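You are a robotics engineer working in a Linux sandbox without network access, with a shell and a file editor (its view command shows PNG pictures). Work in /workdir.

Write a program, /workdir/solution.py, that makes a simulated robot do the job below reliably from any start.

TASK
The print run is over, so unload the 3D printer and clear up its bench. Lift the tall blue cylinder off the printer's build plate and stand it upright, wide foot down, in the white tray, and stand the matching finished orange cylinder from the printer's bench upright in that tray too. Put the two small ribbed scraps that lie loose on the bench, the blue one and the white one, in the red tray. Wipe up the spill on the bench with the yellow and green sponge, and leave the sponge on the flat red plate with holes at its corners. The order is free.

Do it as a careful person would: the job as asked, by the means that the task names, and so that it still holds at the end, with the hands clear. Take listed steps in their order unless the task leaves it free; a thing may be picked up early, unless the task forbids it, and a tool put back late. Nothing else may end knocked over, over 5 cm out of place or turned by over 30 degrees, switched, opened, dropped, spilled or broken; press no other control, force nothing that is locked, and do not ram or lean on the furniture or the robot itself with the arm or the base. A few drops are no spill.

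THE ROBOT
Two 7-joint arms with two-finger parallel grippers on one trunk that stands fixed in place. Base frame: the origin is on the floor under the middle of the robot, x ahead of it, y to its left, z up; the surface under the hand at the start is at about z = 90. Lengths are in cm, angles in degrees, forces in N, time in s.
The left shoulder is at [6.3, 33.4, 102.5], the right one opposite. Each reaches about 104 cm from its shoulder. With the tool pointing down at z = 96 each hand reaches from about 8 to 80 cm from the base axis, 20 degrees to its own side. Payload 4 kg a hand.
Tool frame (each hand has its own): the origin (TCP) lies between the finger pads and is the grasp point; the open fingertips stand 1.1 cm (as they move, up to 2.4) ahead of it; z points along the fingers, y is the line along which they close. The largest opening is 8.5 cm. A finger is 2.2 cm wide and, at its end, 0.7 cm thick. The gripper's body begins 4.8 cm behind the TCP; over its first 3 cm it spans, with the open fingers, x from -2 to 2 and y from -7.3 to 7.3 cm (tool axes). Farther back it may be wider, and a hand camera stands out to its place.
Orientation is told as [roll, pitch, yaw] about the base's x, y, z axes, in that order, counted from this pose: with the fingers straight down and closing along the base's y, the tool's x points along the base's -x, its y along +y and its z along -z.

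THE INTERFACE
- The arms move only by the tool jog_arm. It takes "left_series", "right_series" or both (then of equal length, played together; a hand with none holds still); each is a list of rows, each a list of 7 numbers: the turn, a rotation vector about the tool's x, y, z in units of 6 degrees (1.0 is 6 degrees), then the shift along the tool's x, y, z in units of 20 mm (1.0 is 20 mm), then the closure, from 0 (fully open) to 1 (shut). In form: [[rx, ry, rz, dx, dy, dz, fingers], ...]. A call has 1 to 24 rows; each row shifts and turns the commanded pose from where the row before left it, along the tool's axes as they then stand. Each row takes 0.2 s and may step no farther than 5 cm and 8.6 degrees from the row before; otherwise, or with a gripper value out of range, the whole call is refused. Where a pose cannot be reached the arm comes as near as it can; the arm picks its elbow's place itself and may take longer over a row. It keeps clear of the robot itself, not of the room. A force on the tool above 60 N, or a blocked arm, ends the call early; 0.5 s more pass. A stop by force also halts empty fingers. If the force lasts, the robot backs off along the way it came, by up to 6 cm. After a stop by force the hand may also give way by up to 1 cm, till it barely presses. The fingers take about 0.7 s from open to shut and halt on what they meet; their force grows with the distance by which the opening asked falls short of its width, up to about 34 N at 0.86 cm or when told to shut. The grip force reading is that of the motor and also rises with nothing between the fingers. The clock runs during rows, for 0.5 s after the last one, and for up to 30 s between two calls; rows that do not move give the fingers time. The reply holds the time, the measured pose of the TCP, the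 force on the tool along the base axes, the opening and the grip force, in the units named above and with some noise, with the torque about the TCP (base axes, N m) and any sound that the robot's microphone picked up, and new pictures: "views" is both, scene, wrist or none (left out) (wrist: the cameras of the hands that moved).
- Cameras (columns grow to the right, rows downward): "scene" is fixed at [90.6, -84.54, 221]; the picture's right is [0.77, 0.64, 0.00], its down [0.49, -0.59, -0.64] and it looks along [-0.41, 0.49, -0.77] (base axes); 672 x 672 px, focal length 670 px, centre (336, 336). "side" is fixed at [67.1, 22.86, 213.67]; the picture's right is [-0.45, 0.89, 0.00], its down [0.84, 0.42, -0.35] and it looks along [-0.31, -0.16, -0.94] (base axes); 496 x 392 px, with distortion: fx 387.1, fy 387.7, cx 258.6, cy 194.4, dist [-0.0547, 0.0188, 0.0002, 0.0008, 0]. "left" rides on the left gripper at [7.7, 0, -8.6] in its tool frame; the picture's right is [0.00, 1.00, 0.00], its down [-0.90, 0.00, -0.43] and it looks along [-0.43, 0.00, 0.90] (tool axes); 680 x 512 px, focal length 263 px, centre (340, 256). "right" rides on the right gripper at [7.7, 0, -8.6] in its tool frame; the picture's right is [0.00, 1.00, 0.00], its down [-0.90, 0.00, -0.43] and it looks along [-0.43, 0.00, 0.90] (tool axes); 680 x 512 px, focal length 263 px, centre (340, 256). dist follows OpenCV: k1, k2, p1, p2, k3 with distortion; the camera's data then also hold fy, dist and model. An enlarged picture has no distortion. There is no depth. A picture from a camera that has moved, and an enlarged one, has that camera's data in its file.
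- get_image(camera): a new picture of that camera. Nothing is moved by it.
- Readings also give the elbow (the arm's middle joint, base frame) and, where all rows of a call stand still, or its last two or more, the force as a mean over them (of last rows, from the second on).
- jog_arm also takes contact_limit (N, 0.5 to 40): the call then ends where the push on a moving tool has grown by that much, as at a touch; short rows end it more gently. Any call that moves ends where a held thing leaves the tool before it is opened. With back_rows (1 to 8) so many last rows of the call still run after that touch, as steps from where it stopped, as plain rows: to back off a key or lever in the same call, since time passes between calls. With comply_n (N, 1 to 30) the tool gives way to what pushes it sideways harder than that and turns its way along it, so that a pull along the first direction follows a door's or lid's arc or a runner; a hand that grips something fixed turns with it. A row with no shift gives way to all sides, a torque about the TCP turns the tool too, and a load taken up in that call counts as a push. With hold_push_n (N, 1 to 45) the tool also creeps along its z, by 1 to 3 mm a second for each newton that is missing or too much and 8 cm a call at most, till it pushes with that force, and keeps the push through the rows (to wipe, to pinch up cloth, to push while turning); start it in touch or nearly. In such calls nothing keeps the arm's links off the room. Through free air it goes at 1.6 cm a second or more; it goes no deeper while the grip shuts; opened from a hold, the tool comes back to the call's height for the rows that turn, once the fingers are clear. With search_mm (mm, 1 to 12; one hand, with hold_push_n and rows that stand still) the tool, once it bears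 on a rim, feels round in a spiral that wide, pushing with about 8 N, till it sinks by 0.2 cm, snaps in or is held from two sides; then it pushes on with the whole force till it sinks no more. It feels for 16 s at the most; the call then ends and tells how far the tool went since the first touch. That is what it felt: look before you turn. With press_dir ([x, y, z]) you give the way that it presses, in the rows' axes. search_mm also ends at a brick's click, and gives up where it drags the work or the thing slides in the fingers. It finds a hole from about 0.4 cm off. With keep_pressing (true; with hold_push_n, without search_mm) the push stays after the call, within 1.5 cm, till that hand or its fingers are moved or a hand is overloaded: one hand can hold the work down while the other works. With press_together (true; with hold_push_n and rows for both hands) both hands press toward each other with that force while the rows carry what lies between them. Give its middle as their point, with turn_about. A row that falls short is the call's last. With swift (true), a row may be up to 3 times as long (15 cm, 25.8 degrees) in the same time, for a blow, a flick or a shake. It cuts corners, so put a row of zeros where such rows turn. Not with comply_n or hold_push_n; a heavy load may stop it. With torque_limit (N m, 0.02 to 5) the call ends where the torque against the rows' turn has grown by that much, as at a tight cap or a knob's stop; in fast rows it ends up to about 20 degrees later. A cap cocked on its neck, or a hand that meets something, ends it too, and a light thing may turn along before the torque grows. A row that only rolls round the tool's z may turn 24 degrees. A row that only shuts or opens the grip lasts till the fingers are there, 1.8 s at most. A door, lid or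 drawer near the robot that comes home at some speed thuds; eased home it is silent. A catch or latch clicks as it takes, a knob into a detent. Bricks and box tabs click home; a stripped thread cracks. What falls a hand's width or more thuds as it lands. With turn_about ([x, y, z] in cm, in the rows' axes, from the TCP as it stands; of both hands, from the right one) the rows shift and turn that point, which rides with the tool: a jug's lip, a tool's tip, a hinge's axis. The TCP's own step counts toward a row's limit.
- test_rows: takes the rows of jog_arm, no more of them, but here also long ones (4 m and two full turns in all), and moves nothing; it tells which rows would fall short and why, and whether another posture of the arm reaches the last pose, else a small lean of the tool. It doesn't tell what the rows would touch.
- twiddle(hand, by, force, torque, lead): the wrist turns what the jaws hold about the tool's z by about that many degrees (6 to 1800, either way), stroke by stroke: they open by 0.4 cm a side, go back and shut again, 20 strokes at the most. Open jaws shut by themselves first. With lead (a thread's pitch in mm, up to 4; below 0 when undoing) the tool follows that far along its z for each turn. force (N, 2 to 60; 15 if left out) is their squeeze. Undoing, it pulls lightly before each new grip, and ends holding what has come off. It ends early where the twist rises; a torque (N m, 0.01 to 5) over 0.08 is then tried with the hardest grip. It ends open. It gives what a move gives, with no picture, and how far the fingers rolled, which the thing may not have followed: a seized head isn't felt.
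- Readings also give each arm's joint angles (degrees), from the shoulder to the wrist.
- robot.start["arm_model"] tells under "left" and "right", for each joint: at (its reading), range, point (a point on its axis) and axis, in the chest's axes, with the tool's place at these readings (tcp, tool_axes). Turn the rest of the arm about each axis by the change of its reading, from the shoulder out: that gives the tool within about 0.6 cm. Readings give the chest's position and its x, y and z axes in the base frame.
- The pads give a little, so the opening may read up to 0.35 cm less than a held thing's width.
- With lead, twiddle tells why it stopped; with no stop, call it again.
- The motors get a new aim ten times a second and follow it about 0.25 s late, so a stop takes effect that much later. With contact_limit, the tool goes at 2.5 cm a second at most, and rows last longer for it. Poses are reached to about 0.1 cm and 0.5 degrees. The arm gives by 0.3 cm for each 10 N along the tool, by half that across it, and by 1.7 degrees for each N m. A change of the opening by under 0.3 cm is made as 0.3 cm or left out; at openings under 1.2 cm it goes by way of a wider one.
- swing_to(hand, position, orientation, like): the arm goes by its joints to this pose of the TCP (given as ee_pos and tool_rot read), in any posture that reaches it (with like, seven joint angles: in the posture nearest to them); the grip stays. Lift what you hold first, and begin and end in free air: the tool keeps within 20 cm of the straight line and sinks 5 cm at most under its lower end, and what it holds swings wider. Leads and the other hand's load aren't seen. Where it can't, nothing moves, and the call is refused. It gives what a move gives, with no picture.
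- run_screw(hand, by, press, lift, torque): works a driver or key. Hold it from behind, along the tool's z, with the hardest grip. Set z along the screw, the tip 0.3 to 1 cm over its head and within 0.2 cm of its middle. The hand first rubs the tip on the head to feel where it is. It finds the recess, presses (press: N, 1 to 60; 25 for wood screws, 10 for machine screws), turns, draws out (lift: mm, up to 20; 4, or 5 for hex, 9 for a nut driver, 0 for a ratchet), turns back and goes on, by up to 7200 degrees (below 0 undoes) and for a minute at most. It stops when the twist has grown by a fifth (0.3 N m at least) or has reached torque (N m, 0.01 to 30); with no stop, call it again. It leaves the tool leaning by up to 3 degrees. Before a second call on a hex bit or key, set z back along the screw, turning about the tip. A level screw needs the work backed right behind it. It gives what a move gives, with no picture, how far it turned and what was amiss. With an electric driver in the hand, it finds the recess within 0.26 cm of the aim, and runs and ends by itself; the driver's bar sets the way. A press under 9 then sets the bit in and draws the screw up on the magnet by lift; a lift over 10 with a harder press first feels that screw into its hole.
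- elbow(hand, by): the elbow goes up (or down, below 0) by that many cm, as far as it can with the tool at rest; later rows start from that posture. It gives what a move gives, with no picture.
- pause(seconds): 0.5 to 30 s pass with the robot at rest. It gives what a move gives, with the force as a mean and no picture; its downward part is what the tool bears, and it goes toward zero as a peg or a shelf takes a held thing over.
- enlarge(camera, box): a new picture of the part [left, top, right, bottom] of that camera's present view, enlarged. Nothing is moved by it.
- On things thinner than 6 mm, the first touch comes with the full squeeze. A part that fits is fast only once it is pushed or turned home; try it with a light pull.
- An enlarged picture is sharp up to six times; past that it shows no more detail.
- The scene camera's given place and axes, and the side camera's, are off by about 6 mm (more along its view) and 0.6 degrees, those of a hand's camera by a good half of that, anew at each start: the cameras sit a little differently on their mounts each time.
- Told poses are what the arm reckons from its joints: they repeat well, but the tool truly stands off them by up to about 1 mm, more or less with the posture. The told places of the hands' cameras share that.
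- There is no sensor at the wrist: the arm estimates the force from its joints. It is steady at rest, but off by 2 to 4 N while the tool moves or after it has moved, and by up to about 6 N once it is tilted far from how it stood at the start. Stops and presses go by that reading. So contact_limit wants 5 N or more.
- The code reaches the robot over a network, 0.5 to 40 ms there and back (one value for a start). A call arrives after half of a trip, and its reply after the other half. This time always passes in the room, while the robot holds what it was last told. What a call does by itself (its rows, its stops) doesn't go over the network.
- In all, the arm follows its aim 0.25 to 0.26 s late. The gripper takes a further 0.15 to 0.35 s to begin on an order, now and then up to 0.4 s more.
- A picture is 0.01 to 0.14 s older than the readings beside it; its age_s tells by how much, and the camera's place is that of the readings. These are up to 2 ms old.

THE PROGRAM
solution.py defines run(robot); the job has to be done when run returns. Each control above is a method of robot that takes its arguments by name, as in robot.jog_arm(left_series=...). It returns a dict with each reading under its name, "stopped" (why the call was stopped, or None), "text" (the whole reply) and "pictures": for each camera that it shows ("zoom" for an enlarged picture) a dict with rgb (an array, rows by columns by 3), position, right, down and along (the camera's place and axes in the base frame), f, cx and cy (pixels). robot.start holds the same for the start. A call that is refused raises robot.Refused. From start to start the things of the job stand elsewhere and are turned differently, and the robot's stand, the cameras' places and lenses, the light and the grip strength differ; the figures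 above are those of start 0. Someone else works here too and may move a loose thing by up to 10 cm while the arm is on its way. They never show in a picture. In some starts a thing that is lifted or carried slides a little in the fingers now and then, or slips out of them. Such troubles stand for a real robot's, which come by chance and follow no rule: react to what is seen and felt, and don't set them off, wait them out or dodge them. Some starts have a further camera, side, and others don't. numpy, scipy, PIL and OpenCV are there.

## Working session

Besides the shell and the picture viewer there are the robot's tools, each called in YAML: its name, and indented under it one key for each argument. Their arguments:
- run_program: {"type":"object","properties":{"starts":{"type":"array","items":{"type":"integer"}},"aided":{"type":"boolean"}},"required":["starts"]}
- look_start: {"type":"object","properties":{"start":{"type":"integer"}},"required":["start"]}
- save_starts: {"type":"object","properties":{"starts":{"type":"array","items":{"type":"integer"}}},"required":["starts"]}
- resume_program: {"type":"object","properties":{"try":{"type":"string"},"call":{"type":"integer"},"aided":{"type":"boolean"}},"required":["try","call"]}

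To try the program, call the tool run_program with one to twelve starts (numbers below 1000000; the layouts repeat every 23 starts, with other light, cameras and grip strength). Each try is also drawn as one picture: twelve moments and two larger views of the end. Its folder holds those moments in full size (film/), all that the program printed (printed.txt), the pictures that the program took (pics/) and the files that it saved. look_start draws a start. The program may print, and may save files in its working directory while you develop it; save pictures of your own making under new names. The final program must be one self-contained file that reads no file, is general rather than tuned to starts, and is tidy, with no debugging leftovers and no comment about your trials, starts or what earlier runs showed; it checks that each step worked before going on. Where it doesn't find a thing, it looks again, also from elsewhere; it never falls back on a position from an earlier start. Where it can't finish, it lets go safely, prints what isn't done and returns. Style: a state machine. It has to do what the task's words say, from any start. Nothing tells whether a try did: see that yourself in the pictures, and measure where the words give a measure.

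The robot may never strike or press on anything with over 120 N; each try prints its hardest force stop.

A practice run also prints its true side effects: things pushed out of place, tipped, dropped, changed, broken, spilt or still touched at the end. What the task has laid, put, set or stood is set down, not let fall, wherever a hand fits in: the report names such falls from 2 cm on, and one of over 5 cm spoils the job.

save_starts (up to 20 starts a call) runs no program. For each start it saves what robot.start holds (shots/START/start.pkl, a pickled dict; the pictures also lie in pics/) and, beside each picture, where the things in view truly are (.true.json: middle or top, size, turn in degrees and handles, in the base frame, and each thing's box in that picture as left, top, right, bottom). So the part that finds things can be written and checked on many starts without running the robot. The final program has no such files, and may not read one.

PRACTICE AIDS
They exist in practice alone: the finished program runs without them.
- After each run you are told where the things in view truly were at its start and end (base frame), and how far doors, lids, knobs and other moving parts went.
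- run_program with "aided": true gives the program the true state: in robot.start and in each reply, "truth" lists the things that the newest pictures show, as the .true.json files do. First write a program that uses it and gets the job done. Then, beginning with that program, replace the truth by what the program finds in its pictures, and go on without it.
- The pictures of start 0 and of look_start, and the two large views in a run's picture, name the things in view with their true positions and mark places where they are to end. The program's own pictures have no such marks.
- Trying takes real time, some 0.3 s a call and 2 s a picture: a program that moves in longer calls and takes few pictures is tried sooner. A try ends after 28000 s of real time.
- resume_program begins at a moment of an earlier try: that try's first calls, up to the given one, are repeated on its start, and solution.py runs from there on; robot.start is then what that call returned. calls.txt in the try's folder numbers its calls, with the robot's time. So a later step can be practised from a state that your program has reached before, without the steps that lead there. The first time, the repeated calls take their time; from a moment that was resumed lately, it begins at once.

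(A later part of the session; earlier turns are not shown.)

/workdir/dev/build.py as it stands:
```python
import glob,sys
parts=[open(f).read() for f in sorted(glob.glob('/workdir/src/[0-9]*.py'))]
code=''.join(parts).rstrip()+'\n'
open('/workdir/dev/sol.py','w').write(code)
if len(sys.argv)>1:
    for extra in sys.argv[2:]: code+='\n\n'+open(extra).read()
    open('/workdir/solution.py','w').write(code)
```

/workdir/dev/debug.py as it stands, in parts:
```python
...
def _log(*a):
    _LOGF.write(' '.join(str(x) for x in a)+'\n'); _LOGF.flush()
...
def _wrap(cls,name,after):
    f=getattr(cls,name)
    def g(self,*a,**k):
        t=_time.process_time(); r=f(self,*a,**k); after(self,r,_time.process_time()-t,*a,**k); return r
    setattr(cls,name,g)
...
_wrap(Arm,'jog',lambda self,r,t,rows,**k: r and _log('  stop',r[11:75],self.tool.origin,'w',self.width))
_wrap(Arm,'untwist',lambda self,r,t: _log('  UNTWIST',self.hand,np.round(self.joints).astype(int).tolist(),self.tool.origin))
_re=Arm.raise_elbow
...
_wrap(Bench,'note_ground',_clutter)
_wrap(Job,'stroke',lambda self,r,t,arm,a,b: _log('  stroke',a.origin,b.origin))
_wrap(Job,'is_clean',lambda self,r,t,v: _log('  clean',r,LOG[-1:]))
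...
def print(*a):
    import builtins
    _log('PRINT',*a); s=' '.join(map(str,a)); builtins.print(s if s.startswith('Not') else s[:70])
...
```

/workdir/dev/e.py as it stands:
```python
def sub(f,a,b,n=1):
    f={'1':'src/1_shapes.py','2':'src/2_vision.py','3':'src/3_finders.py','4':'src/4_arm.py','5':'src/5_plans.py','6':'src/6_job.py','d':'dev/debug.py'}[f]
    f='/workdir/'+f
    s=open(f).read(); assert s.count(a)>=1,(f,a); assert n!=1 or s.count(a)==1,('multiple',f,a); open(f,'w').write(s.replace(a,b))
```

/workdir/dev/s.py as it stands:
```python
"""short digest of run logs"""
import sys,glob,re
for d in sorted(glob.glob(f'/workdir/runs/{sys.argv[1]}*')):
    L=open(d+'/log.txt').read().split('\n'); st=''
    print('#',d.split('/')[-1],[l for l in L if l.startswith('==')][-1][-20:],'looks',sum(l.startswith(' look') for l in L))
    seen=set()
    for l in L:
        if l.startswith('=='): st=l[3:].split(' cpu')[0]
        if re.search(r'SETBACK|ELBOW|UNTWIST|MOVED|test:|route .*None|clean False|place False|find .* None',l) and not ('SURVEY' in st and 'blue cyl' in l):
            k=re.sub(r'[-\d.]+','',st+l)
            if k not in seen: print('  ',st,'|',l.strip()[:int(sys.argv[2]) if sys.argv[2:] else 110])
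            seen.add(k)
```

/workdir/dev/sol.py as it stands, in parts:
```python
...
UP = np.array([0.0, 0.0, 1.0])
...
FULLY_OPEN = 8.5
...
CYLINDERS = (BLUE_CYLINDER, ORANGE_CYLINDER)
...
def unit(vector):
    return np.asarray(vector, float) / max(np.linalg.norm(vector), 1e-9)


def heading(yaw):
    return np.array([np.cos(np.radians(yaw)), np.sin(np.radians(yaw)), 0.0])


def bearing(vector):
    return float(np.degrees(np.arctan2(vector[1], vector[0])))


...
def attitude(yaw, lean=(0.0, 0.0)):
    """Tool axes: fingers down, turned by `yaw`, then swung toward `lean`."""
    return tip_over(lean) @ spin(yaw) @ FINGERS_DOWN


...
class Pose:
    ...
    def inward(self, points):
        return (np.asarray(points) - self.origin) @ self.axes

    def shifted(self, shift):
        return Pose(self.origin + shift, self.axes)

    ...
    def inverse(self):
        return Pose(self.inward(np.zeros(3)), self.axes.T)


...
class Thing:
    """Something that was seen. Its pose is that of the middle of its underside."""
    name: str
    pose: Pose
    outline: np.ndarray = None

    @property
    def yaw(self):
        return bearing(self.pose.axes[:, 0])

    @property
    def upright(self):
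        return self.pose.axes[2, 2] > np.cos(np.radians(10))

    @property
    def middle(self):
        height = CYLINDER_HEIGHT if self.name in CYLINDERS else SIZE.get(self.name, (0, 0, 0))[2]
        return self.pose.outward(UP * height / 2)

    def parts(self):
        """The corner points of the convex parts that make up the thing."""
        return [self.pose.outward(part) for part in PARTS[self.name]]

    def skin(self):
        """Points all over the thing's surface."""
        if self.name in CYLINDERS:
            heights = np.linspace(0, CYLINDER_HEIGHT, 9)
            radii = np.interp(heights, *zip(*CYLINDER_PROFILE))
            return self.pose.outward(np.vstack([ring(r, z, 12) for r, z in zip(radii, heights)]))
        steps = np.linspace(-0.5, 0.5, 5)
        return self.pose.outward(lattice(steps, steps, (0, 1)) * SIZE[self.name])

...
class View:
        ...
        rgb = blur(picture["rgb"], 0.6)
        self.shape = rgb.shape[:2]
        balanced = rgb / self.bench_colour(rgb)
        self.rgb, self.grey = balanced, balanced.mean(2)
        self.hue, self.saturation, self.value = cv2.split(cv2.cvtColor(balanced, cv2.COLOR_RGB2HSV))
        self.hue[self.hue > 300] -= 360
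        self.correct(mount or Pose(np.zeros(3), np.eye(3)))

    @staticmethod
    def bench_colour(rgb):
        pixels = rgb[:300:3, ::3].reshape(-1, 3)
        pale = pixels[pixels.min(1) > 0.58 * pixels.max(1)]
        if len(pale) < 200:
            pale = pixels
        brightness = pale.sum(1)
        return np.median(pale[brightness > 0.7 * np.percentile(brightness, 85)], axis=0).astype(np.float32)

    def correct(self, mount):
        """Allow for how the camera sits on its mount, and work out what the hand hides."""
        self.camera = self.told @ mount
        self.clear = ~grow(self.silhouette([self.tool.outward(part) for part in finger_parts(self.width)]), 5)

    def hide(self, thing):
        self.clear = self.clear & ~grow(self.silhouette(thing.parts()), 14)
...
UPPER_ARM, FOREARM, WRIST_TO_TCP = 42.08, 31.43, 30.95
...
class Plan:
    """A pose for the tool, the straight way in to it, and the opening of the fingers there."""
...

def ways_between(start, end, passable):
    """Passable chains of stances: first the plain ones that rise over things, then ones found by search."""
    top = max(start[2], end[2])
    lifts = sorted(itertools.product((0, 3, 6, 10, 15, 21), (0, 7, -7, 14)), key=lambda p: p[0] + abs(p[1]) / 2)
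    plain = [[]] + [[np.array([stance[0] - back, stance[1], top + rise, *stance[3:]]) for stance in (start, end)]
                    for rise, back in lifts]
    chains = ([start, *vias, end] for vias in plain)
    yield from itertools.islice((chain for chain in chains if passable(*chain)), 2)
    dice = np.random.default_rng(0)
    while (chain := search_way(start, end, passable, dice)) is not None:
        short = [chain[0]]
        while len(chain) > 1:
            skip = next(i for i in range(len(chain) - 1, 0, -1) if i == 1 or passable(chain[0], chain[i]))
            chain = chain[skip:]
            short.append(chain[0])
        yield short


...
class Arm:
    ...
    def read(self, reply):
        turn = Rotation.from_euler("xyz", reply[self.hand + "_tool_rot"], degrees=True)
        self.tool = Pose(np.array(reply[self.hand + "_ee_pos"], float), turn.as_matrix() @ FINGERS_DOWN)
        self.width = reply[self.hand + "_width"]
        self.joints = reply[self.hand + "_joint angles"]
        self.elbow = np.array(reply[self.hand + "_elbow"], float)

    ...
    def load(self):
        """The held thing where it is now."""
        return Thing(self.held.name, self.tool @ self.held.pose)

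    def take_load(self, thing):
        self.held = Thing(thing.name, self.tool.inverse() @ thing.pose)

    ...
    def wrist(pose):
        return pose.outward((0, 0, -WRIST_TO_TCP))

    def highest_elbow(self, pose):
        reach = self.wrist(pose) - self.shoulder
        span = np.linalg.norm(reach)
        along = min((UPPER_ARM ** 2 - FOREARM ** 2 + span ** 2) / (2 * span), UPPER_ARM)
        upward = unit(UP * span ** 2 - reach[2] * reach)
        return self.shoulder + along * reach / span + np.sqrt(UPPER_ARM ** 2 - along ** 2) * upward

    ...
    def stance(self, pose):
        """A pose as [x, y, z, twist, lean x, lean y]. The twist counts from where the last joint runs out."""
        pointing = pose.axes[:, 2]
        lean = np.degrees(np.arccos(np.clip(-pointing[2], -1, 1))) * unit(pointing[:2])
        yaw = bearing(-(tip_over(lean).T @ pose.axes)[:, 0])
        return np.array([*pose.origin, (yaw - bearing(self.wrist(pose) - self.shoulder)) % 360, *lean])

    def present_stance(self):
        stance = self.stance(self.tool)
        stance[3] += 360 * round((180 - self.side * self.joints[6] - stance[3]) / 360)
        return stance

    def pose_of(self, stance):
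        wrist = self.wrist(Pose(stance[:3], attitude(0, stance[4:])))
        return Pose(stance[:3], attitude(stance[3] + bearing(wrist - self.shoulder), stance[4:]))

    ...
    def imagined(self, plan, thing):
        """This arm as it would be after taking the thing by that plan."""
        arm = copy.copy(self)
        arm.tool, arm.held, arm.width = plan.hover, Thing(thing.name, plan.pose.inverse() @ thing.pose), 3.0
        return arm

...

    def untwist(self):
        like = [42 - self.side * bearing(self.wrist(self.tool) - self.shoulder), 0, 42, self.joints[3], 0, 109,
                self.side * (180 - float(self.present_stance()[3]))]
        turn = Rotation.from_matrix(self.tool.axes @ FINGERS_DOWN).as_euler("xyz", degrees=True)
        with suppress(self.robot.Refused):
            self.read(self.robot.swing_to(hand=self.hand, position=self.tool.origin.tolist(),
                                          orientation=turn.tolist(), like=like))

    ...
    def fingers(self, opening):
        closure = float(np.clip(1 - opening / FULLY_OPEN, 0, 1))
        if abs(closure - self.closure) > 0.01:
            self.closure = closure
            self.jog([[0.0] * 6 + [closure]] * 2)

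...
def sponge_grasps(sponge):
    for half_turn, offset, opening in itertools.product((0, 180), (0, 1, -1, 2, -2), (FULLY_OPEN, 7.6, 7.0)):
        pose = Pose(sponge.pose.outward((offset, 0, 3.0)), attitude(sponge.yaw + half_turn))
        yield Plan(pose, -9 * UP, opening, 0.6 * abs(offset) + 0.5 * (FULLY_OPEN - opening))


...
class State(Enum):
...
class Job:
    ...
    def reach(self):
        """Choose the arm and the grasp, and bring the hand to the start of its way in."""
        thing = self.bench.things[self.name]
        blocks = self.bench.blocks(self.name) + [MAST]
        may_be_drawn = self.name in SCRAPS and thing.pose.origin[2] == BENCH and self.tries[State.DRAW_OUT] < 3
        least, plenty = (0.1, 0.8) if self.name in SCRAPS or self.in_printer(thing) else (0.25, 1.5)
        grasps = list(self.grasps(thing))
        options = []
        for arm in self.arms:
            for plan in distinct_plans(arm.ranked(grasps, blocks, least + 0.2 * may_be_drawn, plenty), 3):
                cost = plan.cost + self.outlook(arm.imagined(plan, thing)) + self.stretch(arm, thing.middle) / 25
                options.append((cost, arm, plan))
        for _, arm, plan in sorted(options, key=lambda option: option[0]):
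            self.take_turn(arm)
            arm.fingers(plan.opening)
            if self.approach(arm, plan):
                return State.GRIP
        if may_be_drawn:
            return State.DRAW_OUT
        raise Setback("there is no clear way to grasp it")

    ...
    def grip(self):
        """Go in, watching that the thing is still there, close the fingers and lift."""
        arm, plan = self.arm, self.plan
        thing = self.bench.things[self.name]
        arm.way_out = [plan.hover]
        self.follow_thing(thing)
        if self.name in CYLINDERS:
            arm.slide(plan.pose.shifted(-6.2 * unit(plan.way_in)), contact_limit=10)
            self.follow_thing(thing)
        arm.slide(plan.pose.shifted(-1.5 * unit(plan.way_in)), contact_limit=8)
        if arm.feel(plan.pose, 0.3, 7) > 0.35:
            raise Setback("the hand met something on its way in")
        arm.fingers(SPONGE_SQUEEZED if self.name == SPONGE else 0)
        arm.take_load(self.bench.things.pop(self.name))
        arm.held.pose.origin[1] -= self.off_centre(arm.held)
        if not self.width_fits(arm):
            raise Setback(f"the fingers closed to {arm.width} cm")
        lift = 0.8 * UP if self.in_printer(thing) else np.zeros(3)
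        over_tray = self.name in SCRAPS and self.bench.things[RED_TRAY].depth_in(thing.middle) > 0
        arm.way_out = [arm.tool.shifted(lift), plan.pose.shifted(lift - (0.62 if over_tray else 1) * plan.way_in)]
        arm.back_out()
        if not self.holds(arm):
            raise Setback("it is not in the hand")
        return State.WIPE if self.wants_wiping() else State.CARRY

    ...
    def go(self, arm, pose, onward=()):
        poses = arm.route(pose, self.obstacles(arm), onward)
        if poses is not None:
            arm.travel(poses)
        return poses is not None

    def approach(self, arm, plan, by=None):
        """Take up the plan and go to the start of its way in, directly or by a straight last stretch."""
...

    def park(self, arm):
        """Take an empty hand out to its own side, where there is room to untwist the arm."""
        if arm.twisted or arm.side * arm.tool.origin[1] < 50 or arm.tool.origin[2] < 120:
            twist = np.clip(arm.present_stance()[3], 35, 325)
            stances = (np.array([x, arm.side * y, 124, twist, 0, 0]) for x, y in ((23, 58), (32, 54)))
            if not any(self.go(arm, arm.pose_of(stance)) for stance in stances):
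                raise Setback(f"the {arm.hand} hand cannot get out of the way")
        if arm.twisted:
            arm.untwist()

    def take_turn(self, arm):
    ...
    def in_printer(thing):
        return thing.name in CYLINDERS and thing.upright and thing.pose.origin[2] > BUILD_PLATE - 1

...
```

```bash
cd /workdir && python3 - <<'E'
import glob,re,pickle
import numpy as np
S=pickle.load(open('shots/0/start.pkl','rb'))
for h in ('left','right'):
    m=S['arm_model'][h]
    print(h,m)
for d in sorted(glob.glob('runs/01[24]_*')+glob.glob('runs/02*')):
    L=open(d+'/log.txt').read().split('\n'); st=''; out=[]
    for l in L:
        if l.startswith('=='): st=l
        m=re.match(r' look \d+_(\w+) (\[.*?\]) w [\d.]+ j (\[.*\])',l)
        if m and 'blue cyl' in st and ('GRIP' in st or 'CARRY' in st):
            s=eval(m[2])
            if np.hypot(s[4],s[5])>40: out.append(f"{m[1][0]}{st[3]} {s[0]},{s[1]} {m[3].replace(' ','')}")
    print(d[5:].replace('start',''),' | '.join(out[:1]+[o for o in out if o[1]=='C'][:1]))
E
```

```text
left {'at': [33.64, 8.78, -3.08, 69.79, 0.44, 101.41, 143.44], 'range': [[-175.0, 175.0], [-126.0, 126.0], [-175.0, 175.0], [2.0, 145.0], [-175.0, 175.0], [-117.0, 117.0], [-175.0, 175.0]], 'point': [[6.0, 33.0, -12.84], [6.3, 33.45, 0.0], [9.32, 32.2, 20.79], [11.61, 29.91, 41.59], [27.63, 17.22, 45.73], [35.96, 11.02, 47.83], [35.95, 10.99, 31.09]], 'axis': [[0.0, 0.0, -1.0], [0.554, 0.8325, 0.0], [0.127, -0.0845, 0.9883], [0.5975, 0.8018, -0.0082], [0.7869, -0.5843, 0.1985], [0.5963, 0.8028, -0.0007], [0.0002, -0.001, -1.0]], 'slides': [False, False, False, False, False, False, False], 'tcp': [35.95, 10.97, 16.88], 'tool_axes': [[-1.0, 0.0007, -0.0002], [0.0007, 1.0, -0.001], [0.0002, -0.001, -1.0]]}
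right {'at': [31.69, 0.08, 3.86, 72.62, 0.0, 107.33, 152.15], 'range': [[-175.0, 175.0], [-126.0, 126.0], [-175.0, 175.0], [2.0, 145.0], [-175.0, 175.0], [-117.0, 117.0], [-175.0, 175.0]], 'point': [[6.0, -33.0, -12.84], [6.28, -33.46, 0.0], [6.64, -33.98, 21.04], [6.37, -33.41, 42.08], [23.67, -23.55, 48.28], [32.61, -18.82, 51.43], [32.59, -18.8, 34.68]], 'axis': [[0.0, 0.0, 1.0], [-0.5254, 0.8509, 0.0], [-0.0012, -0.0007, -1.0], [-0.4668, 0.8844, -0.0001], [-0.8443, -0.4457, -0.2974], [-0.4668, 0.8844, 0.0], [0.0004, 0.0002, 1.0]], 'slides': [False, False, False, False, False, False, False], 'tcp': [32.58, -18.81, 20.48], 'tool_axes': [[-1.0, 0.0003, 0.0004], [0.0003, 1.0, -0.0002], [-0.0004, -0.0002, -1.0]]}
012_0 rG 52,3 [70,32,4,116,107,73,30] | rC 26,-23 [83,38,10,115,36,106,21]
012_11 rG 52,8 [64,36,-9,107,106,80,37] | rC 31,-7 [90,45,10,95,48,109,34]
012_17 lG 57,17 [-90,-47,-99,137,-12,-44,140] | lC 47,-17 [-88,-104,-35,55,124,-87,-59]
012_19 rG 61,-33 [4,23,-16,138,146,72,16] | rC 32,-59 [5,36,4,118,64,96,24]
012_6 lG 57,12 [51,24,4,133,127,70,17] | lC 38,-7 [89,47,5,90,72,96,42]
012_8 rG 52,8 [61,36,-13,107,107,82,38] | rC 34,-17 [81,38,5,114,54,101,25]
014_10 lG 52,3 [-82,-36,-128,124,115,46,12] | lC 42,-21 [-91,-49,-169,86,87,75,46]
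014_12 lG 57,8 [59,26,10,129,125,67,18] | lC 38,-19 [89,52,1,78,81,93,49]
014_13 lG 57,8 [36,28,-21,128,124,79,28] | lC 39,-15 [70,47,-28,100,101,102,38]
014_14 rG 52,13 [46,48,-43,96,118,99,51] | rC 28,-11 [92,42,7,105,45,108,27]
014_15 rG 61,12 [62,41,3,93,109,64,42] | rC 34,-9 [87,40,3,109,59,102,28]
014_16 rG 62,8 [64,39,9,99,110,62,37] | rC 31,-22 [78,40,13,110,42,105,26]
014_17 lG 56,17 [-107,-28,-131,138,148,56,-6] | lC 38,-29 [-89,-42,-163,105,126,55,19]
014_9 rG 57,3 [66,33,7,112,112,68,30] | rC 34,-20 [82,39,13,112,48,100,27]
020_10 lG 52,3 [-106,-28,-162,125,115,65,21] | lC 42,-21 [-92,-50,-168,84,87,74,47]
020_12 lG 57,8 [28,30,-32,127,124,83,30] | lC 38,-19 [68,48,-33,101,109,100,40]
020_17 lG 56,17 [18,25,-30,138,132,82,23] | rC 27,-2 [2,16,-7,126,-66,77,-39]
020_3 rG 57,8 [68,37,7,104,107,67,36] | rC 29,-20 [80,40,11,107,39,108,25]
021_18 rG 52,8 [53,38,-25,106,110,88,41] | rC 26,-15 [93,41,13,107,38,108,26]
021_20 rG 52,13 [72,40,-1,98,101,76,42] | rC 40,-10 [79,36,-1,118,71,95,24]
021_21 lG 61,8 [31,30,-20,122,130,74,28] | lC 44,-14 [61,43,-28,109,113,93,35]
021_22 lG 52,8 [26,32,-44,132,119,94,31] | lC 40,-13 [68,37,-19,122,117,85,25]
021_24 rG 56,3 [55,34,-9,113,114,75,33] | rC 28,-12 [90,41,5,105,46,108,26]
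021_25 lG 57,8 [-90,-39,-120,127,-44,-42,175] | lC 42,-48 [-99,-112,-3,62,54,-57,-36]
021_27 lG 62,13 [26,27,-17,128,136,72,23] | lC 41,-11 [67,44,-26,106,100,99,35]
021_28 rG 57,8 [65,37,2,103,108,69,37] | rC 30,-13 [86,43,11,101,43,109,30]
021_30 rG 57,8 [75,37,17,104,105,61,34] | rC 39,-13 [84,46,23,96,48,100,41]
021_33 lG 52,3 [31,36,-47,124,117,98,36] | lC 42,-21 [69,53,-28,84,106,101,48]
021_40 rG 57,17 [56,46,-20,87,111,80,51] | rC 34,-8 [89,40,7,108,58,100,30]
```

```bash
cd /workdir && python3 - <<'E'
import sys; sys.path.insert(0,'dev')
from e import sub
sub('4','''    def untwist(self):
        like = [42 - self.side * bearing(self.wrist(self.tool) - self.shoulder), 0, 42, self.joints[3], 0, 109,
                self.side * (180 - float(self.present_stance()[3]))]
''','''    @property
    def regular(self):
        """Whether the upper arm leans toward the hand, and the wrist is bent the usual way."""
        return self.joints[1] > 0 and abs(self.joints[2]) < 60 and self.joints[5] > 20

    def threshold(self, pose):
        """A pose with the fingers down from which the hand gets to this level one by hardly more than tipping up."""
        outward = heading(bearing(self.wrist(pose) - self.shoulder))
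        x, y, _ = self.shoulder + 38 * outward
        return self.pose_of(np.array([x, y, 122, np.clip(self.stance(pose)[3], 25, 335), 0, 0]))

    def untwist(self, ahead=0):
        """With the fingers down, swing to the plain posture, the first joint so many degrees ahead inward."""
        reach = self.wrist(self.tool) - self.shoulder
        tilt = 90 - np.degrees(np.arcsin((self.highest_elbow(self.tool) - self.shoulder)[2] / UPPER_ARM))
        like = [ahead - self.side * bearing(reach), float(tilt), ahead, self.joints[3], 0,
                180 - float(tilt) - self.joints[3], self.side * (180 - float(self.present_stance()[3]))]
''')
sub('6','''            arm.untwist()
''','''            arm.untwist(ahead=42)
''')
sub('6','''            arm.fingers(plan.opening)
            if self.approach(arm, plan):
                return State.GRIP
''','''            arm.fingers(plan.opening)
            if self.reach_level(arm, plan) if self.in_printer(thing) else self.approach(arm, plan):
                return State.GRIP
''')
sub('6','''    def park(self, arm):''','''    def reach_level(self, arm, plan):
        """A level hand is only handy in the arm's plain posture, so take that up on the way."""
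        if not self.go(arm, arm.threshold(plan.hover)):
            return False
        if not arm.regular or abs(arm.joints[2]) > 25:
            arm.untwist()
        return arm.regular and self.approach(arm, plan) and arm.regular

    def park(self, arm):''')
sub('5','''    for half_turn, offset, opening in itertools.product((0, 180), (0, 1, -1, 2, -2), (FULLY_OPEN, 7.6, 7.0)):
        pose = Pose(sponge.pose.outward((offset, 0, 3.0)), attitude(sponge.yaw + half_turn))
        yield Plan(pose, -9 * UP, opening, 0.6 * abs(offset) + 0.5 * (FULLY_OPEN - opening))
''','''    """Take the sponge by its long sides, from straight above if the arm can."""
    for half_turn, pitch, roll in itertools.product((0, 180), (0, 12, -12, 24, -24), (0, 8, -8, 15, -15)):
        axes = attitude(sponge.yaw + half_turn, pitch * heading(sponge.yaw) + roll * heading(sponge.yaw + 90))
        for offset, opening in itertools.product((0, 1, -1, 2, -2), (FULLY_OPEN, 7.6, 7.0)):
            pose = Pose(sponge.pose.outward((offset, 0, 2.0 + abs(roll) / 50)) - axes[:, 2], axes)
            cost = 0.6 * abs(offset) + 0.5 * (FULLY_OPEN - opening) + abs(pitch) / 10 + abs(roll) / 5
            yield Plan(pose, 9 * axes[:, 2], opening, cost)
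''')
sub('6','''        arm.take_load(self.bench.things.pop(self.name))
        arm.held.pose.origin[1] -= self.off_centre(arm.held)
''','''        arm.held = pinched(self.bench.things.pop(self.name), arm.tool)
''')
sub('6','''    @staticmethod
    def off_centre(held):
        """How far the fingers push the thing aside as they close on it."""
        if held.name in CYLINDERS:
            return held.pose.outward(held.pose.inward(np.zeros(3))[2] * UP)[1]
        return held.middle[1]

''','')
sub('4','''        arm.tool, arm.held, arm.width = plan.hover, Thing(thing.name, plan.pose.inverse() @ thing.pose), 3.0
''','''        arm.tool, arm.held, arm.width = plan.hover, pinched(thing, plan.pose), 3.0
''')
sub('4','''def ways_between(start, end, passable):''','''def pinched(thing, tool):
    """The thing in the tool's frame as closing fingers leave it: square to the pads and midway between them."""
    pose = tool.inverse() @ thing.pose
    up = pose.axes[:, 2]
    pose = Pose(np.zeros(3), Rotation.from_rotvec(np.cross(up, unit(up * (1, 0, 1)))).as_matrix()) @ pose
    return Thing(thing.name, pose.shifted(pose.origin * (0, -1, 0)))


def ways_between(start, end, passable):''')
sub('d','''_wrap(Arm,'untwist',lambda self,r,t:''','''_wrap(Arm,'untwist',lambda self,r,t,*a,**k:''')
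sub('d','''_wrap(Job,'stroke',''','''_wrap(Job,'reach_level',lambda self,r,t,arm,p: _log('  LEVEL',r,arm.hand,np.round(arm.joints).astype(int).tolist()))
_wrap(Job,'stroke',''')
E
python3 dev/build.py x dev/debug.py; cat dev/t3.py | head -40
```

```text
from k import *
for l in map(int,sys.argv[1:]) if sys.argv[1:] else range(23):
    j=job_of(l); j.name=BLUE_CYLINDER; t=time.time(); ROWS[0]=0
    T=j.bench.things; T[SPONGE]=flat_thing(SPONGE,*T[PLATE].pose.origin[:2],T[PLATE].yaw,91.8); del T[BLUE_SCRAP],T[WHITE_SCRAP]
    j.reach(); a=j.arm; g=a.stance(j.plan.pose).round()[3:]; w=j.plan.way_in.round(); a.slide(j.plan.pose); a.width=3.0; a.take_load(j.bench.things.pop(j.name)); a.slide(j.plan.hover.shifted(.8*UP))
    r0=ROWS[0]; t1=time.time(); goal=j.bench.things[WHITE_TRAY]
    ok=j.bring_to(a,j.ways_down(a))
    r1=ROWS[0]; t2=time.time()
    a.slide(j.plan.pose); rm=a.room(j.plan,j.bench.blocks(),0,4); j.let_go(a,6); st=a.present_stance().round()
    try: j.park(a); p='parked'
    except Setback: p='STUCK'
    print(l,a.hand,g,w[0],ok,round(j.plan.cost,1),st,'wrist',a.wrist(j.plan.pose).round(),'slack',round(a.slack(j.plan.pose)),'room',round(float(rm),1),p,r0,r1-r0,ROWS[0]-r1,f'{t1-t:.1f} {t2-t1:.1f} {time.time()-t2:.1f}')
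```

run_program:
  starts: [25,18,19,17,41,48]

```text
start 25: the program ran to its end; ended at 328 s after 216 calls; force stops 0; side effects: none; picture: runs/022_start25/film.png
truly, at the start (base frame, cm): blue cylinder middle [83.3, 7.7, 106.1], turned -92.0 degrees; finished parts tray top [31.8, -21.3, 90.3], turned 178.0 degrees; printed cylinder middle [32.2, -51.9, 96.8], turned -179.0 degrees; support scrap middle [59.5, -4.0, 90.5], turned -30.0 degrees; scrap tray middle [42.7, 9.4, 91.7], turned -1.0 degrees; support scrap middle [24.4, -40.3, 90.5], turned 162.0 degrees; sponge middle [28.3, 39.2, 91.6]; printed base plate middle [42.2, 40.8, 90.9], turned 2.0 degrees; finished parts tray middle [31.8, -21.3, 91.5], turned 178.0 degrees; cable chain middle [65.5, 13.7, 122.9], slid to 0.0 (shut 0.0, open 5.2); printer print button middle [61.9, -17.1, 105.2], slid to -0.0 (shut 0.0, open 0.2); printer heat button middle [61.9, -20.3, 105.2], slid to -0.0 (shut 0.0, open 0.2); printer purge button middle [61.9, -23.5, 105.2], slid to -0.0 (shut 0.0, open 0.2); support scrap middle [42.2, 13.3, 90.9], turned 63.0 degrees; printer home button middle [61.9, -17.1, 102.4], slid to -0.0 (shut 0.0, open 0.2); printer bed out button middle [61.9, -20.3, 102.4], slid to -0.0 (shut 0.0, open 0.2)
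truly, at the end (base frame, cm): blue cylinder middle [37.1, -22.7, 97.2], turned -122.0 degrees; finished parts tray top [31.8, -21.3, 90.3], turned 178.0 degrees; printed cylinder middle [26.1, -21.2, 97.2], turned -109.0 degrees; support scrap middle [39.4, 10.7, 90.9], turned -50.0 degrees; scrap tray middle [42.7, 9.4, 91.7], turned -1.0 degrees; support scrap middle [42.5, 8.1, 90.9], turned -130.0 degrees; sponge middle [42.2, 40.7, 93.4]; printed base plate middle [42.2, 40.8, 90.9], turned 2.0 degrees
truly, parts that move: cable chain slides from 0 (shut) to 52 (open) mm: 0 at the start, 0 to 0 on the way, 0 at the end; printer print button slides from 0 (shut) to 2 (open) mm: -0 at the start, -0 to -0 on the way, -0 at the end; printer heat button slides from 0 (shut) to 2 (open) mm: -0 at the start, -0 to -0 on the way, -0 at the end; printer purge button slides from 0 (shut) to 2 (open) mm: -0 at the start, -0 to -0 on the way, -0 at the end; printer home button slides from 0 (shut) to 2 (open) mm: -0 at the start, -0 to -0 on the way, -0 at the end; printer bed out button slides from 0 (shut) to 2 (open) mm: -0 at the start, -0 to -0 on the way, -0 at the end; printer gantry slides from 0 (shut) to 162 (open) mm: 0 at the start, 0 to 0 on the way, 0 at the end; print head slides from 0 (shut) to 100 (open) mm: 0 at the start, 0 to 0 on the way, 0 at the end
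The job is done.

start 18: the program ran to its end; ended at 389 s after 269 calls; force stops 0; side effects: none; picture: runs/022_start18/film.png
truly, at the start (base frame, cm): blue cylinder middle [78.3, 7.7, 106.1], turned -92.0 degrees; finished parts tray top [23.2, -10.9, 90.3], turned -72.0 degrees; printed cylinder middle [31.6, -48.3, 96.8], turned 66.0 degrees; support scrap middle [48.0, -8.1, 90.5], turned -151.0 degrees; scrap tray middle [40.8, 16.1, 91.7], turned 170.0 degrees; support scrap middle [19.0, -52.0, 90.5], turned -117.0 degrees; sponge middle [19.0, 36.9, 91.6]; printed base plate middle [34.8, 52.8, 90.9], turned 79.0 degrees; cable chain middle [60.5, 13.7, 122.9], slid to 0.0 (shut 0.0, open 5.2); printer print button middle [56.9, -17.1, 105.2], slid to -0.0 (shut 0.0, open 0.2); support scrap middle [37.3, 20.1, 90.9], turned -80.0 degrees; printer heat button middle [56.9, -20.3, 105.2], slid to -0.0 (shut 0.0, open 0.2); support scrap middle [40.7, 12.2, 90.9], turned -126.0 degrees; printer home button middle [56.9, -17.1, 102.4], slid to -0.0 (shut 0.0, open 0.2); printer purge button middle [56.9, -23.5, 105.2], slid to -0.0 (shut 0.0, open 0.2); printer bed out button middle [56.9, -20.3, 102.4], slid to -0.0 (shut 0.0, open 0.2)
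truly, at the end (base frame, cm): blue cylinder middle [25.9, -15.2, 97.2], turned -152.0 degrees; finished parts tray top [23.2, -10.9, 90.3], turned -72.0 degrees; printed cylinder middle [21.7, -5.7, 97.2], turned 157.0 degrees; support scrap middle [37.2, 15.2, 90.9], turned -132.0 degrees; scrap tray middle [40.8, 16.1, 91.7], turned 170.0 degrees; support scrap middle [42.2, 17.1, 90.9], turned 20.0 degrees; sponge middle [35.1, 52.6, 93.4]; printed base plate middle [34.8, 52.8, 90.9], turned 79.0 degrees; sanding block middle [50.5, 64.0, 91.5], turned -32.0 degrees
truly, parts that move: cable chain slides from 0 (shut) to 52 (open) mm: 0 at the start, 0 to 0 on the way, 0 at the end; printer print button slides from 0 (shut) to 2 (open) mm: -0 at the start, -0 to -0 on the way, -0 at the end; printer heat button slides from 0 (shut) to 2 (open) mm: -0 at the start, -0 to -0 on the way, -0 at the end; printer home button slides from 0 (shut) to 2 (open) mm: -0 at the start, -0 to -0 on the way, -0 at the end; printer purge button slides from 0 (shut) to 2 (open) mm: -0 at the start, -0 to -0 on the way, -0 at the end; printer bed out button slides from 0 (shut) to 2 (open) mm: -0 at the start, -0 to -0 on the way, -0 at the end; printer gantry slides from 0 (shut) to 162 (open) mm: 0 at the start, 0 to 0 on the way, 0 at the end; print head slides from 0 (shut) to 100 (open) mm: 0 at the start, 0 to 0 on the way, 0 at the end
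grip (white scrap): it is no longer there
carry (white scrap): stopped in row 6 (right hand): the held thing lef
grip (blue scrap): it is no longer there
The job is done.

start 19: the program ran to its end; ended at 310 s after 216 calls; force stops 0; side effects: none; picture: runs/022_start19/film.png
truly, at the start (base frame, cm): blue cylinder middle [78.3, -37.3, 106.1], turned -92.0 degrees; finished parts tray top [25.8, -58.5, 90.3], turned 153.0 degrees; printed cylinder middle [18.0, -85.0, 96.8], turned -161.0 degrees; support scrap middle [54.7, -60.1, 90.5], turned -74.0 degrees; scrap tray middle [40.9, -32.6, 91.7], turned -20.0 degrees; support scrap middle [37.4, -96.3, 90.5], turned -129.0 degrees; sponge middle [24.7, -4.2, 91.6]; printed base plate middle [36.0, -11.8, 90.9], turned 92.0 degrees; open glue pot middle [47.0, -6.5, 90.9], turned -90.0 degrees; foam glue dabber middle [51.5, -12.5, 92.5]; laptop lid middle [68.4, 5.4, 102.2], turned to 123.0 degrees (shut 0.0, open 135.0); cable chain middle [60.5, -31.3, 122.9], slid to 0.0 (shut 0.0, open 5.2); support scrap middle [43.6, -37.2, 90.9], turned 90.0 degrees; finished parts tray middle [25.8, -58.5, 91.5], turned 153.0 degrees; support scrap middle [41.7, -28.8, 90.9], turned 44.0 degrees; printer print button middle [56.9, -62.1, 105.2], slid to -0.0 (shut 0.0, open 0.2)
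truly, at the end (base frame, cm): blue cylinder middle [31.3, -59.6, 97.2], turned 168.0 degrees; finished parts tray top [25.8, -58.5, 90.3], turned 153.0 degrees; printed cylinder middle [20.9, -56.0, 97.2], turned -140.0 degrees; support scrap middle [44.6, -32.0, 90.9], turned 19.0 degrees; scrap tray middle [40.9, -32.6, 91.7], turned -20.0 degrees; support scrap middle [39.4, -33.4, 90.9], turned -71.0 degrees; sponge middle [36.1, -11.6, 93.4]; printed base plate middle [36.0, -11.8, 90.9], turned 92.0 degrees; finished parts tray middle [25.8, -58.5, 91.5], turned 153.0 degrees; printer print button middle [56.9, -62.1, 105.2], slid to -0.0 (shut 0.0, open 0.2); printer heat button middle [56.9, -65.3, 105.2], slid to -0.0 (shut 0.0, open 0.2); printer purge button middle [56.9, -68.5, 105.2], slid to -0.0 (shut 0.0, open 0.2); printer home button middle [56.9, -62.1, 102.4], slid to -0.0 (shut 0.0, open 0.2); printer bed out button middle [56.9, -65.3, 102.4], slid to -0.0 (shut 0.0, open 0.2); parts scale tare button middle [47.4, 50.5, 91.9], slid to -0.0 (shut 0.0, open 0.2); printer stop button middle [56.9, -68.5, 102.4], slid to -0.0 (shut 0.0, open 0.2)
truly, parts that move: laptop lid turns from 0 (shut) to 135 (open) degrees: 123 at the start, 123 to 123 on the way, 123 at the end; cable chain slides from 0 (shut) to 52 (open) mm: 0 at the start, 0 to 0 on the way, 0 at the end; printer print button slides from 0 (shut) to 2 (open) mm: -0 at the start, -0 to -0 on the way, -0 at the end; printer gantry slides from 0 (shut) to 162 (open) mm: 0 at the start, 0 to 0 on the way, 0 at the end; printer heat button slides from 0 (shut) to 2 (open) mm: -0 at the start, -0 to -0 on the way, -0 at the end; printer purge button slides from 0 (shut) to 2 (open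) mm: -0 at the start, -0 to -0 on the way, -0 at the end; printer home button slides from 0 (shut) to 2 (open) mm: -0 at the start, -0 to -0 on the way, -0 at the end; printer bed out button slides from 0 (shut) to 2 (open) mm: -0 at the start, -0 to -0 on the way, -0 at the end
The job is done.

start 17: the program ran to its end; ended at 359 s after 231 calls; force stops 0; side effects: none; picture: runs/022_start17/film.png
truly, at the start (base frame, cm): blue cylinder middle [83.3, 17.7, 106.1], turned -92.0 degrees; finished parts tray top [30.3, -4.7, 90.3], turned 138.0 degrees; printed cylinder middle [22.6, -38.6, 96.8], turned -96.0 degrees; support scrap middle [61.3, 7.1, 90.5], turned 140.0 degrees; scrap tray middle [43.7, 22.8, 91.7], turned 7.0 degrees; support scrap middle [29.0, -21.8, 90.5], turned 34.0 degrees; sponge middle [26.4, 45.9, 91.6]; printed base plate middle [42.7, 37.9, 90.9], turned 26.0 degrees; printer print button middle [61.9, -7.1, 105.2], slid to -0.0 (shut 0.0, open 0.2); printer heat button middle [61.9, -10.3, 105.2], slid to -0.0 (shut 0.0, open 0.2); printer home button middle [61.9, -7.1, 102.4], slid to -0.0 (shut 0.0, open 0.2); printer purge button middle [61.9, -13.5, 105.2], slid to -0.0 (shut 0.0, open 0.2); printer bed out button middle [61.9, -10.3, 102.4], slid to -0.0 (shut 0.0, open 0.2); printer stop button middle [61.9, -13.5, 102.4], slid to -0.0 (shut 0.0, open 0.2); printer unload button middle [61.9, -7.1, 99.7], slid to -0.0 (shut 0.0, open 0.2); printer load button middle [61.9, -10.3, 99.7], slid to -0.0 (shut 0.0, open 0.2)
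truly, at the end (base frame, cm): blue cylinder middle [34.4, -8.1, 97.2], turned -132.0 degrees; finished parts tray top [30.3, -4.7, 90.3], turned 138.0 degrees; printed cylinder middle [26.3, -0.8, 97.2], turned -17.0 degrees; support scrap middle [47.8, 24.4, 90.9], turned 178.0 degrees; scrap tray middle [43.7, 22.8, 91.7], turned 7.0 degrees; support scrap middle [42.5, 21.2, 90.9], turned 60.0 degrees; sponge middle [42.8, 37.9, 93.4]; printed base plate middle [42.7, 37.9, 90.9], turned 26.0 degrees
truly, parts that move: printer print button slides from 0 (shut) to 2 (open) mm: -0 at the start, -0 to -0 on the way, -0 at the end; printer heat button slides from 0 (shut) to 2 (open) mm: -0 at the start, -0 to -0 on the way, -0 at the end; printer home button slides from 0 (shut) to 2 (open) mm: -0 at the start, -0 to -0 on the way, -0 at the end; printer purge button slides from 0 (shut) to 2 (open) mm: -0 at the start, -0 to -0 on the way, -0 at the end; printer bed out button slides from 0 (shut) to 2 (open) mm: -0 at the start, -0 to -0 on the way, -0 at the end; printer stop button slides from 0 (shut) to 2 (open) mm: -0 at the start, -0 to -0 on the way, -0 at the end; printer unload button slides from 0 (shut) to 2 (open) mm: -0 at the start, -0 to -0 on the way, -0 at the end; printer load button slides from 0 (shut) to 2 (open) mm: -0 at the start, -0 to -0 on the way, -0 at the end
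The job is done.

start 41: the program ran to its end; ended at 422 s after 282 calls; force stops 0; side effects: none; picture: runs/022_start41/film.png
truly, at the start (base frame, cm): blue cylinder middle [78.3, 7.7, 106.1], turned -92.0 degrees; finished parts tray top [23.2, -10.9, 90.3], turned -72.0 degrees; printed cylinder middle [31.6, -48.3, 96.8], turned 66.0 degrees; support scrap middle [48.0, -8.1, 90.5], turned -151.0 degrees; scrap tray middle [40.8, 16.1, 91.7], turned 170.0 degrees; support scrap middle [19.0, -52.0, 90.5], turned -117.0 degrees; sponge middle [19.0, 36.9, 91.6]; printed base plate middle [34.8, 52.8, 90.9], turned 79.0 degrees; printer print button middle [56.9, -17.1, 105.2], slid to -0.0 (shut 0.0, open 0.2); printer heat button middle [56.9, -20.3, 105.2], slid to -0.0 (shut 0.0, open 0.2); printer purge button middle [56.9, -23.5, 105.2], slid to -0.0 (shut 0.0, open 0.2); printer home button middle [56.9, -17.1, 102.4], slid to -0.0 (shut 0.0, open 0.2); cable chain middle [60.5, 13.7, 122.9], slid to 0.0 (shut 0.0, open 5.2); printer bed out button middle [56.9, -20.3, 102.4], slid to -0.0 (shut 0.0, open 0.2); support scrap middle [37.3, 20.1, 90.9], turned -80.0 degrees; printer stop button middle [56.9, -23.5, 102.4], slid to -0.0 (shut 0.0, open 0.2)
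truly, at the end (base frame, cm): blue cylinder middle [26.5, -15.6, 97.2], turned -152.0 degrees; finished parts tray top [23.2, -10.9, 90.3], turned -72.0 degrees; printed cylinder middle [21.8, -5.6, 97.2], turned 157.0 degrees; support scrap middle [39.6, 17.7, 90.9], turned -130.0 degrees; scrap tray middle [40.8, 16.1, 91.7], turned 170.0 degrees; support scrap middle [44.4, 15.6, 90.9], turned 0.0 degrees; sponge middle [35.0, 52.3, 93.4]; printed base plate middle [34.8, 52.8, 90.9], turned 79.0 degrees; sanding block middle [50.5, 64.0, 91.5], turned -32.0 degrees
truly, parts that move: printer print button slides from 0 (shut) to 2 (open) mm: -0 at the start, -0 to -0 on the way, -0 at the end; printer heat button slides from 0 (shut) to 2 (open) mm: -0 at the start, -0 to -0 on the way, -0 at the end; printer purge button slides from 0 (shut) to 2 (open) mm: -0 at the start, -0 to -0 on the way, -0 at the end; printer home button slides from 0 (shut) to 2 (open) mm: -0 at the start, -0 to -0 on the way, -0 at the end; cable chain slides from 0 (shut) to 52 (open) mm: 0 at the start, 0 to 0 on the way, 0 at the end; printer bed out button slides from 0 (shut) to 2 (open) mm: -0 at the start, -0 to -0 on the way, -0 at the end; printer stop button slides from 0 (shut) to 2 (open) mm: -0 at the start, -0 to -0 on the way, -0 at the end; printer gantry slides from 0 (shut) to 162 (open) mm: 0 at the start, 0 to 0 on the way, 0 at the end
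grip (white scrap): it is no longer there
grip (white scrap): it is no longer there
carry (white scrap): stopped in row 6 (right hand): the held thing lef
The job is done.

start 48: the program ran to its end; ended at 323 s after 216 calls; force stops 0; side effects: none; picture: runs/022_start48/film.png
truly, at the start (base frame, cm): blue cylinder middle [83.3, 7.7, 106.1], turned -92.0 degrees; finished parts tray top [31.8, -21.3, 90.3], turned 178.0 degrees; printed cylinder middle [32.2, -51.9, 96.8], turned -179.0 degrees; support scrap middle [59.5, -4.0, 90.5], turned -30.0 degrees; scrap tray middle [42.7, 9.4, 91.7], turned -1.0 degrees; support scrap middle [24.4, -40.3, 90.5], turned 162.0 degrees; sponge middle [28.3, 39.2, 91.6]; printed base plate middle [42.2, 40.8, 90.9], turned 2.0 degrees; support scrap middle [42.2, 13.3, 90.9], turned 63.0 degrees; finished parts tray middle [31.8, -21.3, 91.5], turned 178.0 degrees; printer print button middle [61.9, -17.1, 105.2], slid to -0.0 (shut 0.0, open 0.2); printer heat button middle [61.9, -20.3, 105.2], slid to -0.0 (shut 0.0, open 0.2); printer home button middle [61.9, -17.1, 102.4], slid to -0.0 (shut 0.0, open 0.2); printer purge button middle [61.9, -23.5, 105.2], slid to -0.0 (shut 0.0, open 0.2); cable chain middle [65.5, 13.7, 122.9], slid to 0.0 (shut 0.0, open 5.2); printer bed out button middle [61.9, -20.3, 102.4], slid to -0.0 (shut 0.0, open 0.2)
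truly, at the end (base frame, cm): blue cylinder middle [37.3, -22.4, 97.2], turned -122.0 degrees; finished parts tray top [31.8, -21.3, 90.3], turned 178.0 degrees; printed cylinder middle [26.2, -21.1, 97.2], turned -110.0 degrees; support scrap middle [44.9, 10.9, 90.9], turned -16.0 degrees; scrap tray middle [42.7, 9.4, 91.7], turned -1.0 degrees; support scrap middle [42.4, 7.6, 90.9], turned -129.0 degrees; sponge middle [42.2, 40.7, 93.4]; printed base plate middle [42.2, 40.8, 90.9], turned 2.0 degrees
truly, parts that move: printer print button slides from 0 (shut) to 2 (open) mm: -0 at the start, -0 to -0 on the way, -0 at the end; printer heat button slides from 0 (shut) to 2 (open) mm: -0 at the start, -0 to -0 on the way, -0 at the end; printer home button slides from 0 (shut) to 2 (open) mm: -0 at the start, -0 to -0 on the way, -0 at the end; printer purge button slides from 0 (shut) to 2 (open) mm: -0 at the start, -0 to -0 on the way, -0 at the end; cable chain slides from 0 (shut) to 52 (open) mm: 0 at the start, 0 to 0 on the way, 0 at the end; printer bed out button slides from 0 (shut) to 2 (open) mm: -0 at the start, -0 to -0 on the way, -0 at the end; printer gantry slides from 0 (shut) to 162 (open) mm: 0 at the start, 0 to 0 on the way, 0 at the end; print head slides from 0 (shut) to 100 (open) mm: 0 at the start, 0 to 0 on the way, 0 at the end
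The job is done.
```

```bash
cd /workdir && cp solution.py dev/good_022_debug.py; python3 dev/s.py 022 140; grep -h "LEVEL" runs/022*/log.txt; for r in 18 41; do echo "## $r"; awk '/== FIND white scrap/{f=1} /== FIND sponge/{f=0} f' runs/022_start$r/log.txt | grep "find white scrap\|find blue scrap\|SETBACK\|grasp\|stop\|== GRIP" | cut -c1-150; done
```

```text
# 022_start17 nder call 229 cpu 24 looks 43
   SURVEY None call 0 | UNTWIST left [-34, 0, 23, 70, 0, 109, 141] [ 23.03  57.97 124.05]
# 022_start18 nder call 267 cpu 33 looks 50
   GRIP white scrap call 34 | find white scrap None | [[]]
   GRIP white scrap call 34 | !! SETBACK it is no longer there
   CARRY white scrap call 56 | !! SETBACK stopped in row 6 (right hand): the held thing left the tool; the commanded pose is now the measured one
   GRIP blue scrap call 101 | find blue scrap None | [[]]
   GRIP blue scrap call 101 | !! SETBACK it is no longer there
   REACH blue cylinder call 192 | UNTWIST right [65, 10, -6, 63, 1, 107, 109] [ 18.88   2.26 121.99]
   REACH orange cylinder call 227 | UNTWIST right [-8, -1, 48, 71, 0, 109, 57] [ 22.92 -58.   124.01]
# 022_start19 nder call 214 cpu 19 looks 41
   REACH sponge call 86 | UNTWIST right [-9, -1, 46, 71, 1, 109, -82] [ 23.03 -58.   124.05]
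# 022_start25 nder call 214 cpu 25 looks 41
   CHECK blue cylinder call 160 | UNTWIST left [1, -1, 56, 71, 1, 109, 126] [ 23.12  58.09 123.88]
# 022_start41 crap call 280 cpu 22 looks 50
   GRIP white scrap call 34 | find white scrap None | [[]]
   GRIP white scrap call 34 | !! SETBACK it is no longer there
   CARRY white scrap call 71 | !! SETBACK stopped in row 6 (right hand): the held thing left the tool; the commanded pose is now the measured one
   REACH blue cylinder call 165 | UNTWIST right [68, 10, -3, 63, 1, 107, 110] [ 18.82   2.3  122.07]
   REACH orange cylinder call 201 | UNTWIST right [-4, -1, 52, 72, 1, 109, 56] [ 22.99 -57.88 124.  ]
   CHECK white scrap call 257 | UNTWIST right [-9, -1, 46, 72, 1, 109, 127] [ 22.97 -57.82 123.97]
# 022_start48 nder call 213 cpu 22 looks 41
   FINISH orange cylinder call 213 | UNTWIST left [-10, 0, 45, 72, 1, 109, 122] [ 23.05  57.93 123.78]
  LEVEL True right [67, 44, -2, 88, 104, 71, 47]
  LEVEL True right [78, 35, 12, 107, 101, 69, 35]
  LEVEL True right [9, 22, -5, 139, 153, 70, 10]
  LEVEL True left [39, 27, -17, 128, 124, 77, 25]
  LEVEL True right [78, 36, 12, 107, 101, 69, 35]
  LEVEL True left [40, 27, -15, 128, 124, 76, 25]
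## 18
  find white scrap [ 18.94 -51.87  90.  ] yaw 80 area 4.6 | [[((3.2), ([ 19., -52.]), 4.6)]]
  grasp right [ 18.94 -51.87  92.58 315.53   0.     0.  ] open 4.06 room 3.0 0.5s
== GRIP white scrap call 34 cpu 4
  find white scrap None | [[]]
!! SETBACK it is no longer there
  find white scrap [ 18.99 -51.96  90.  ] yaw 58 area 4.6 | [[((3.2), ([ 19., -52.]), 4.6)]]
  grasp right [ 19.   -51.96  92.58 205.53   0.     0.  ] open 4.73 room 3.0 0.5s
== GRIP white scrap call 49 cpu 5
  find white scrap [ 19.06 -52.01  90.  ] yaw 60 area 4.9 | [[((3.6), ([ 19., -52.]), 4.9)]]
  stop row 6 (right hand): the held thing left the tool; the commanded  [38.33  3.3  97.43] w 0.0
!! SETBACK stopped in row 6 (right hand): the held thing left the tool; the commanded pose is now the measured one
PRINT carry (white scrap): stopped in row 6 (right hand): the held thing left the tool; the commanded pose is now the measured one
  find white scrap [37.47  1.63 90.  ] yaw 178 area 4.8 | [[((3.3), ([37.,  2.]), 4.8)]]
  grasp left [37.47  1.61 92.58 45.59  0.    0.  ] open 4.14 room 3.0 0.6s
== GRIP white scrap call 72 cpu 6
  find white scrap [37.46  1.65 90.  ] yaw 179 area 4.9 | [[((3.6), ([37.,  2.]), 4.9)]]
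  find white scrap [42.03 17.08 90.38] yaw 20 area 5.0 | [[((3.2), ([42., 17.]), 5.0)]]
  find blue scrap [48.06 -8.17 90.  ] yaw 30 area 3.9 | [[((3.0), ([48., -8.]), 3.9)]]
  grasp right [ 48.05  -8.16  92.58 198.8    0.     0.  ] open 4.09 room 1.04 7.6s
== GRIP blue scrap call 101 cpu 15
  find blue scrap None | [[]]
!! SETBACK it is no longer there
  find blue scrap [48.02 -8.2  90.  ] yaw 17 area 4.0 | [[((3.0), ([48., -8.]), 4.0)]]
  grasp right [ 48.03  -8.2   92.58 258.83   0.     0.  ] open 4.56 room 1.66 7.3s
== GRIP blue scrap call 117 cpu 23
  find blue scrap [47.92 -7.89 90.  ] yaw 20 area 4.0 | [[((3.4), ([48., -8.]), 4.0)]]
  find blue scrap [37.29 15.11 90.38] yaw 50 area 3.6 | [[((2.8), ([37., 15.]), 3.6)]]
## 41
  find white scrap [ 18.99 -51.82  90.  ] yaw 54 area 4.6 | [[((3.2), ([ 19., -52.]), 4.6)]]
  grasp right [ 19.02 -51.83  92.58 295.29   0.     0.  ] open 4.12 room 3.0 0.6s
== GRIP white scrap call 34 cpu 4
  find white scrap None | [[]]
!! SETBACK it is no longer there
  find white scrap [ 19.08 -51.84  90.  ] yaw 60 area 4.7 | [[((3.2), ([ 19., -52.]), 4.7)]]
  grasp right [ 19.08 -51.84  92.58 205.16   0.     0.  ] open 4.71 room 3.0 0.5s
== GRIP white scrap call 49 cpu 5
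  find white scrap None | [[]]
!! SETBACK it is no longer there
  find white scrap [ 19.03 -51.92  90.  ] yaw 71 area 4.6 | [[((3.2), ([ 19., -52.]), 4.6)]]
  grasp right [ 19.02 -51.92  92.58 125.39   0.     0.  ] open 4.03 room 3.0 0.7s
== GRIP white scrap call 64 cpu 7
  find white scrap [ 18.93 -51.95  90.  ] yaw 70 area 4.6 | [[((3.6), ([ 19., -52.]), 4.6)]]
  stop row 6 (right hand): the held thing left the tool; the commanded  [ 21.67 -42.91  99.47] w 0.0
!! SETBACK stopped in row 6 (right hand): the held thing left the tool; the commanded pose is now the measured one
PRINT carry (white scrap): stopped in row 6 (right hand): the held thing left the tool; the commanded pose is now the measured one
  find blue scrap [47.96 -8.23 90.  ] yaw 30 area 4.0 | [[((3.0), ([48., -8.]), 4.0)]]
  grasp right [47.96 -8.23 92.58 88.82  0.    0.  ] open 4.46 room 0.89 0.4s
== GRIP blue scrap call 88 cpu 8
  find blue scrap [48.08 -8.16 90.  ] yaw 30 area 4.2 | [[((3.4), ([48., -8.]), 4.2)]]
  find blue scrap [39.65 17.49 90.38] yaw 50 area 3.8 | [[((2.9), ([40., 17.]), 3.8)]]
  find white scrap [ 21.27 -47.01  90.  ] yaw 67 area 4.5 | [[((3.2), ([ 21., -47.]), 4.5)]]
  grasp right [ 21.26 -47.01  92.58 292.16   0.     0.  ] open 4.07 room 2.04 3.6s
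== GRIP white scrap call 241 cpu 20
  find white scrap [ 21.17 -47.    90.  ] yaw 69 area 5.2 | [[((3.5), ([ 21., -47.]), 5.2)]]
  find white scrap [44.36 15.53 90.38] yaw 174 area 5.0 | [[((3.2), ([44., 16.]), 5.0)]]
  find white scrap [44.35 15.57 90.38] yaw 173 area 4.8 | [[((3.0), ([44., 16.]), 4.8)]]
  find blue scrap [39.57 17.68 90.38] yaw 41 area 3.5 | [[((2.6), ([40., 18.]), 3.5)]]
```

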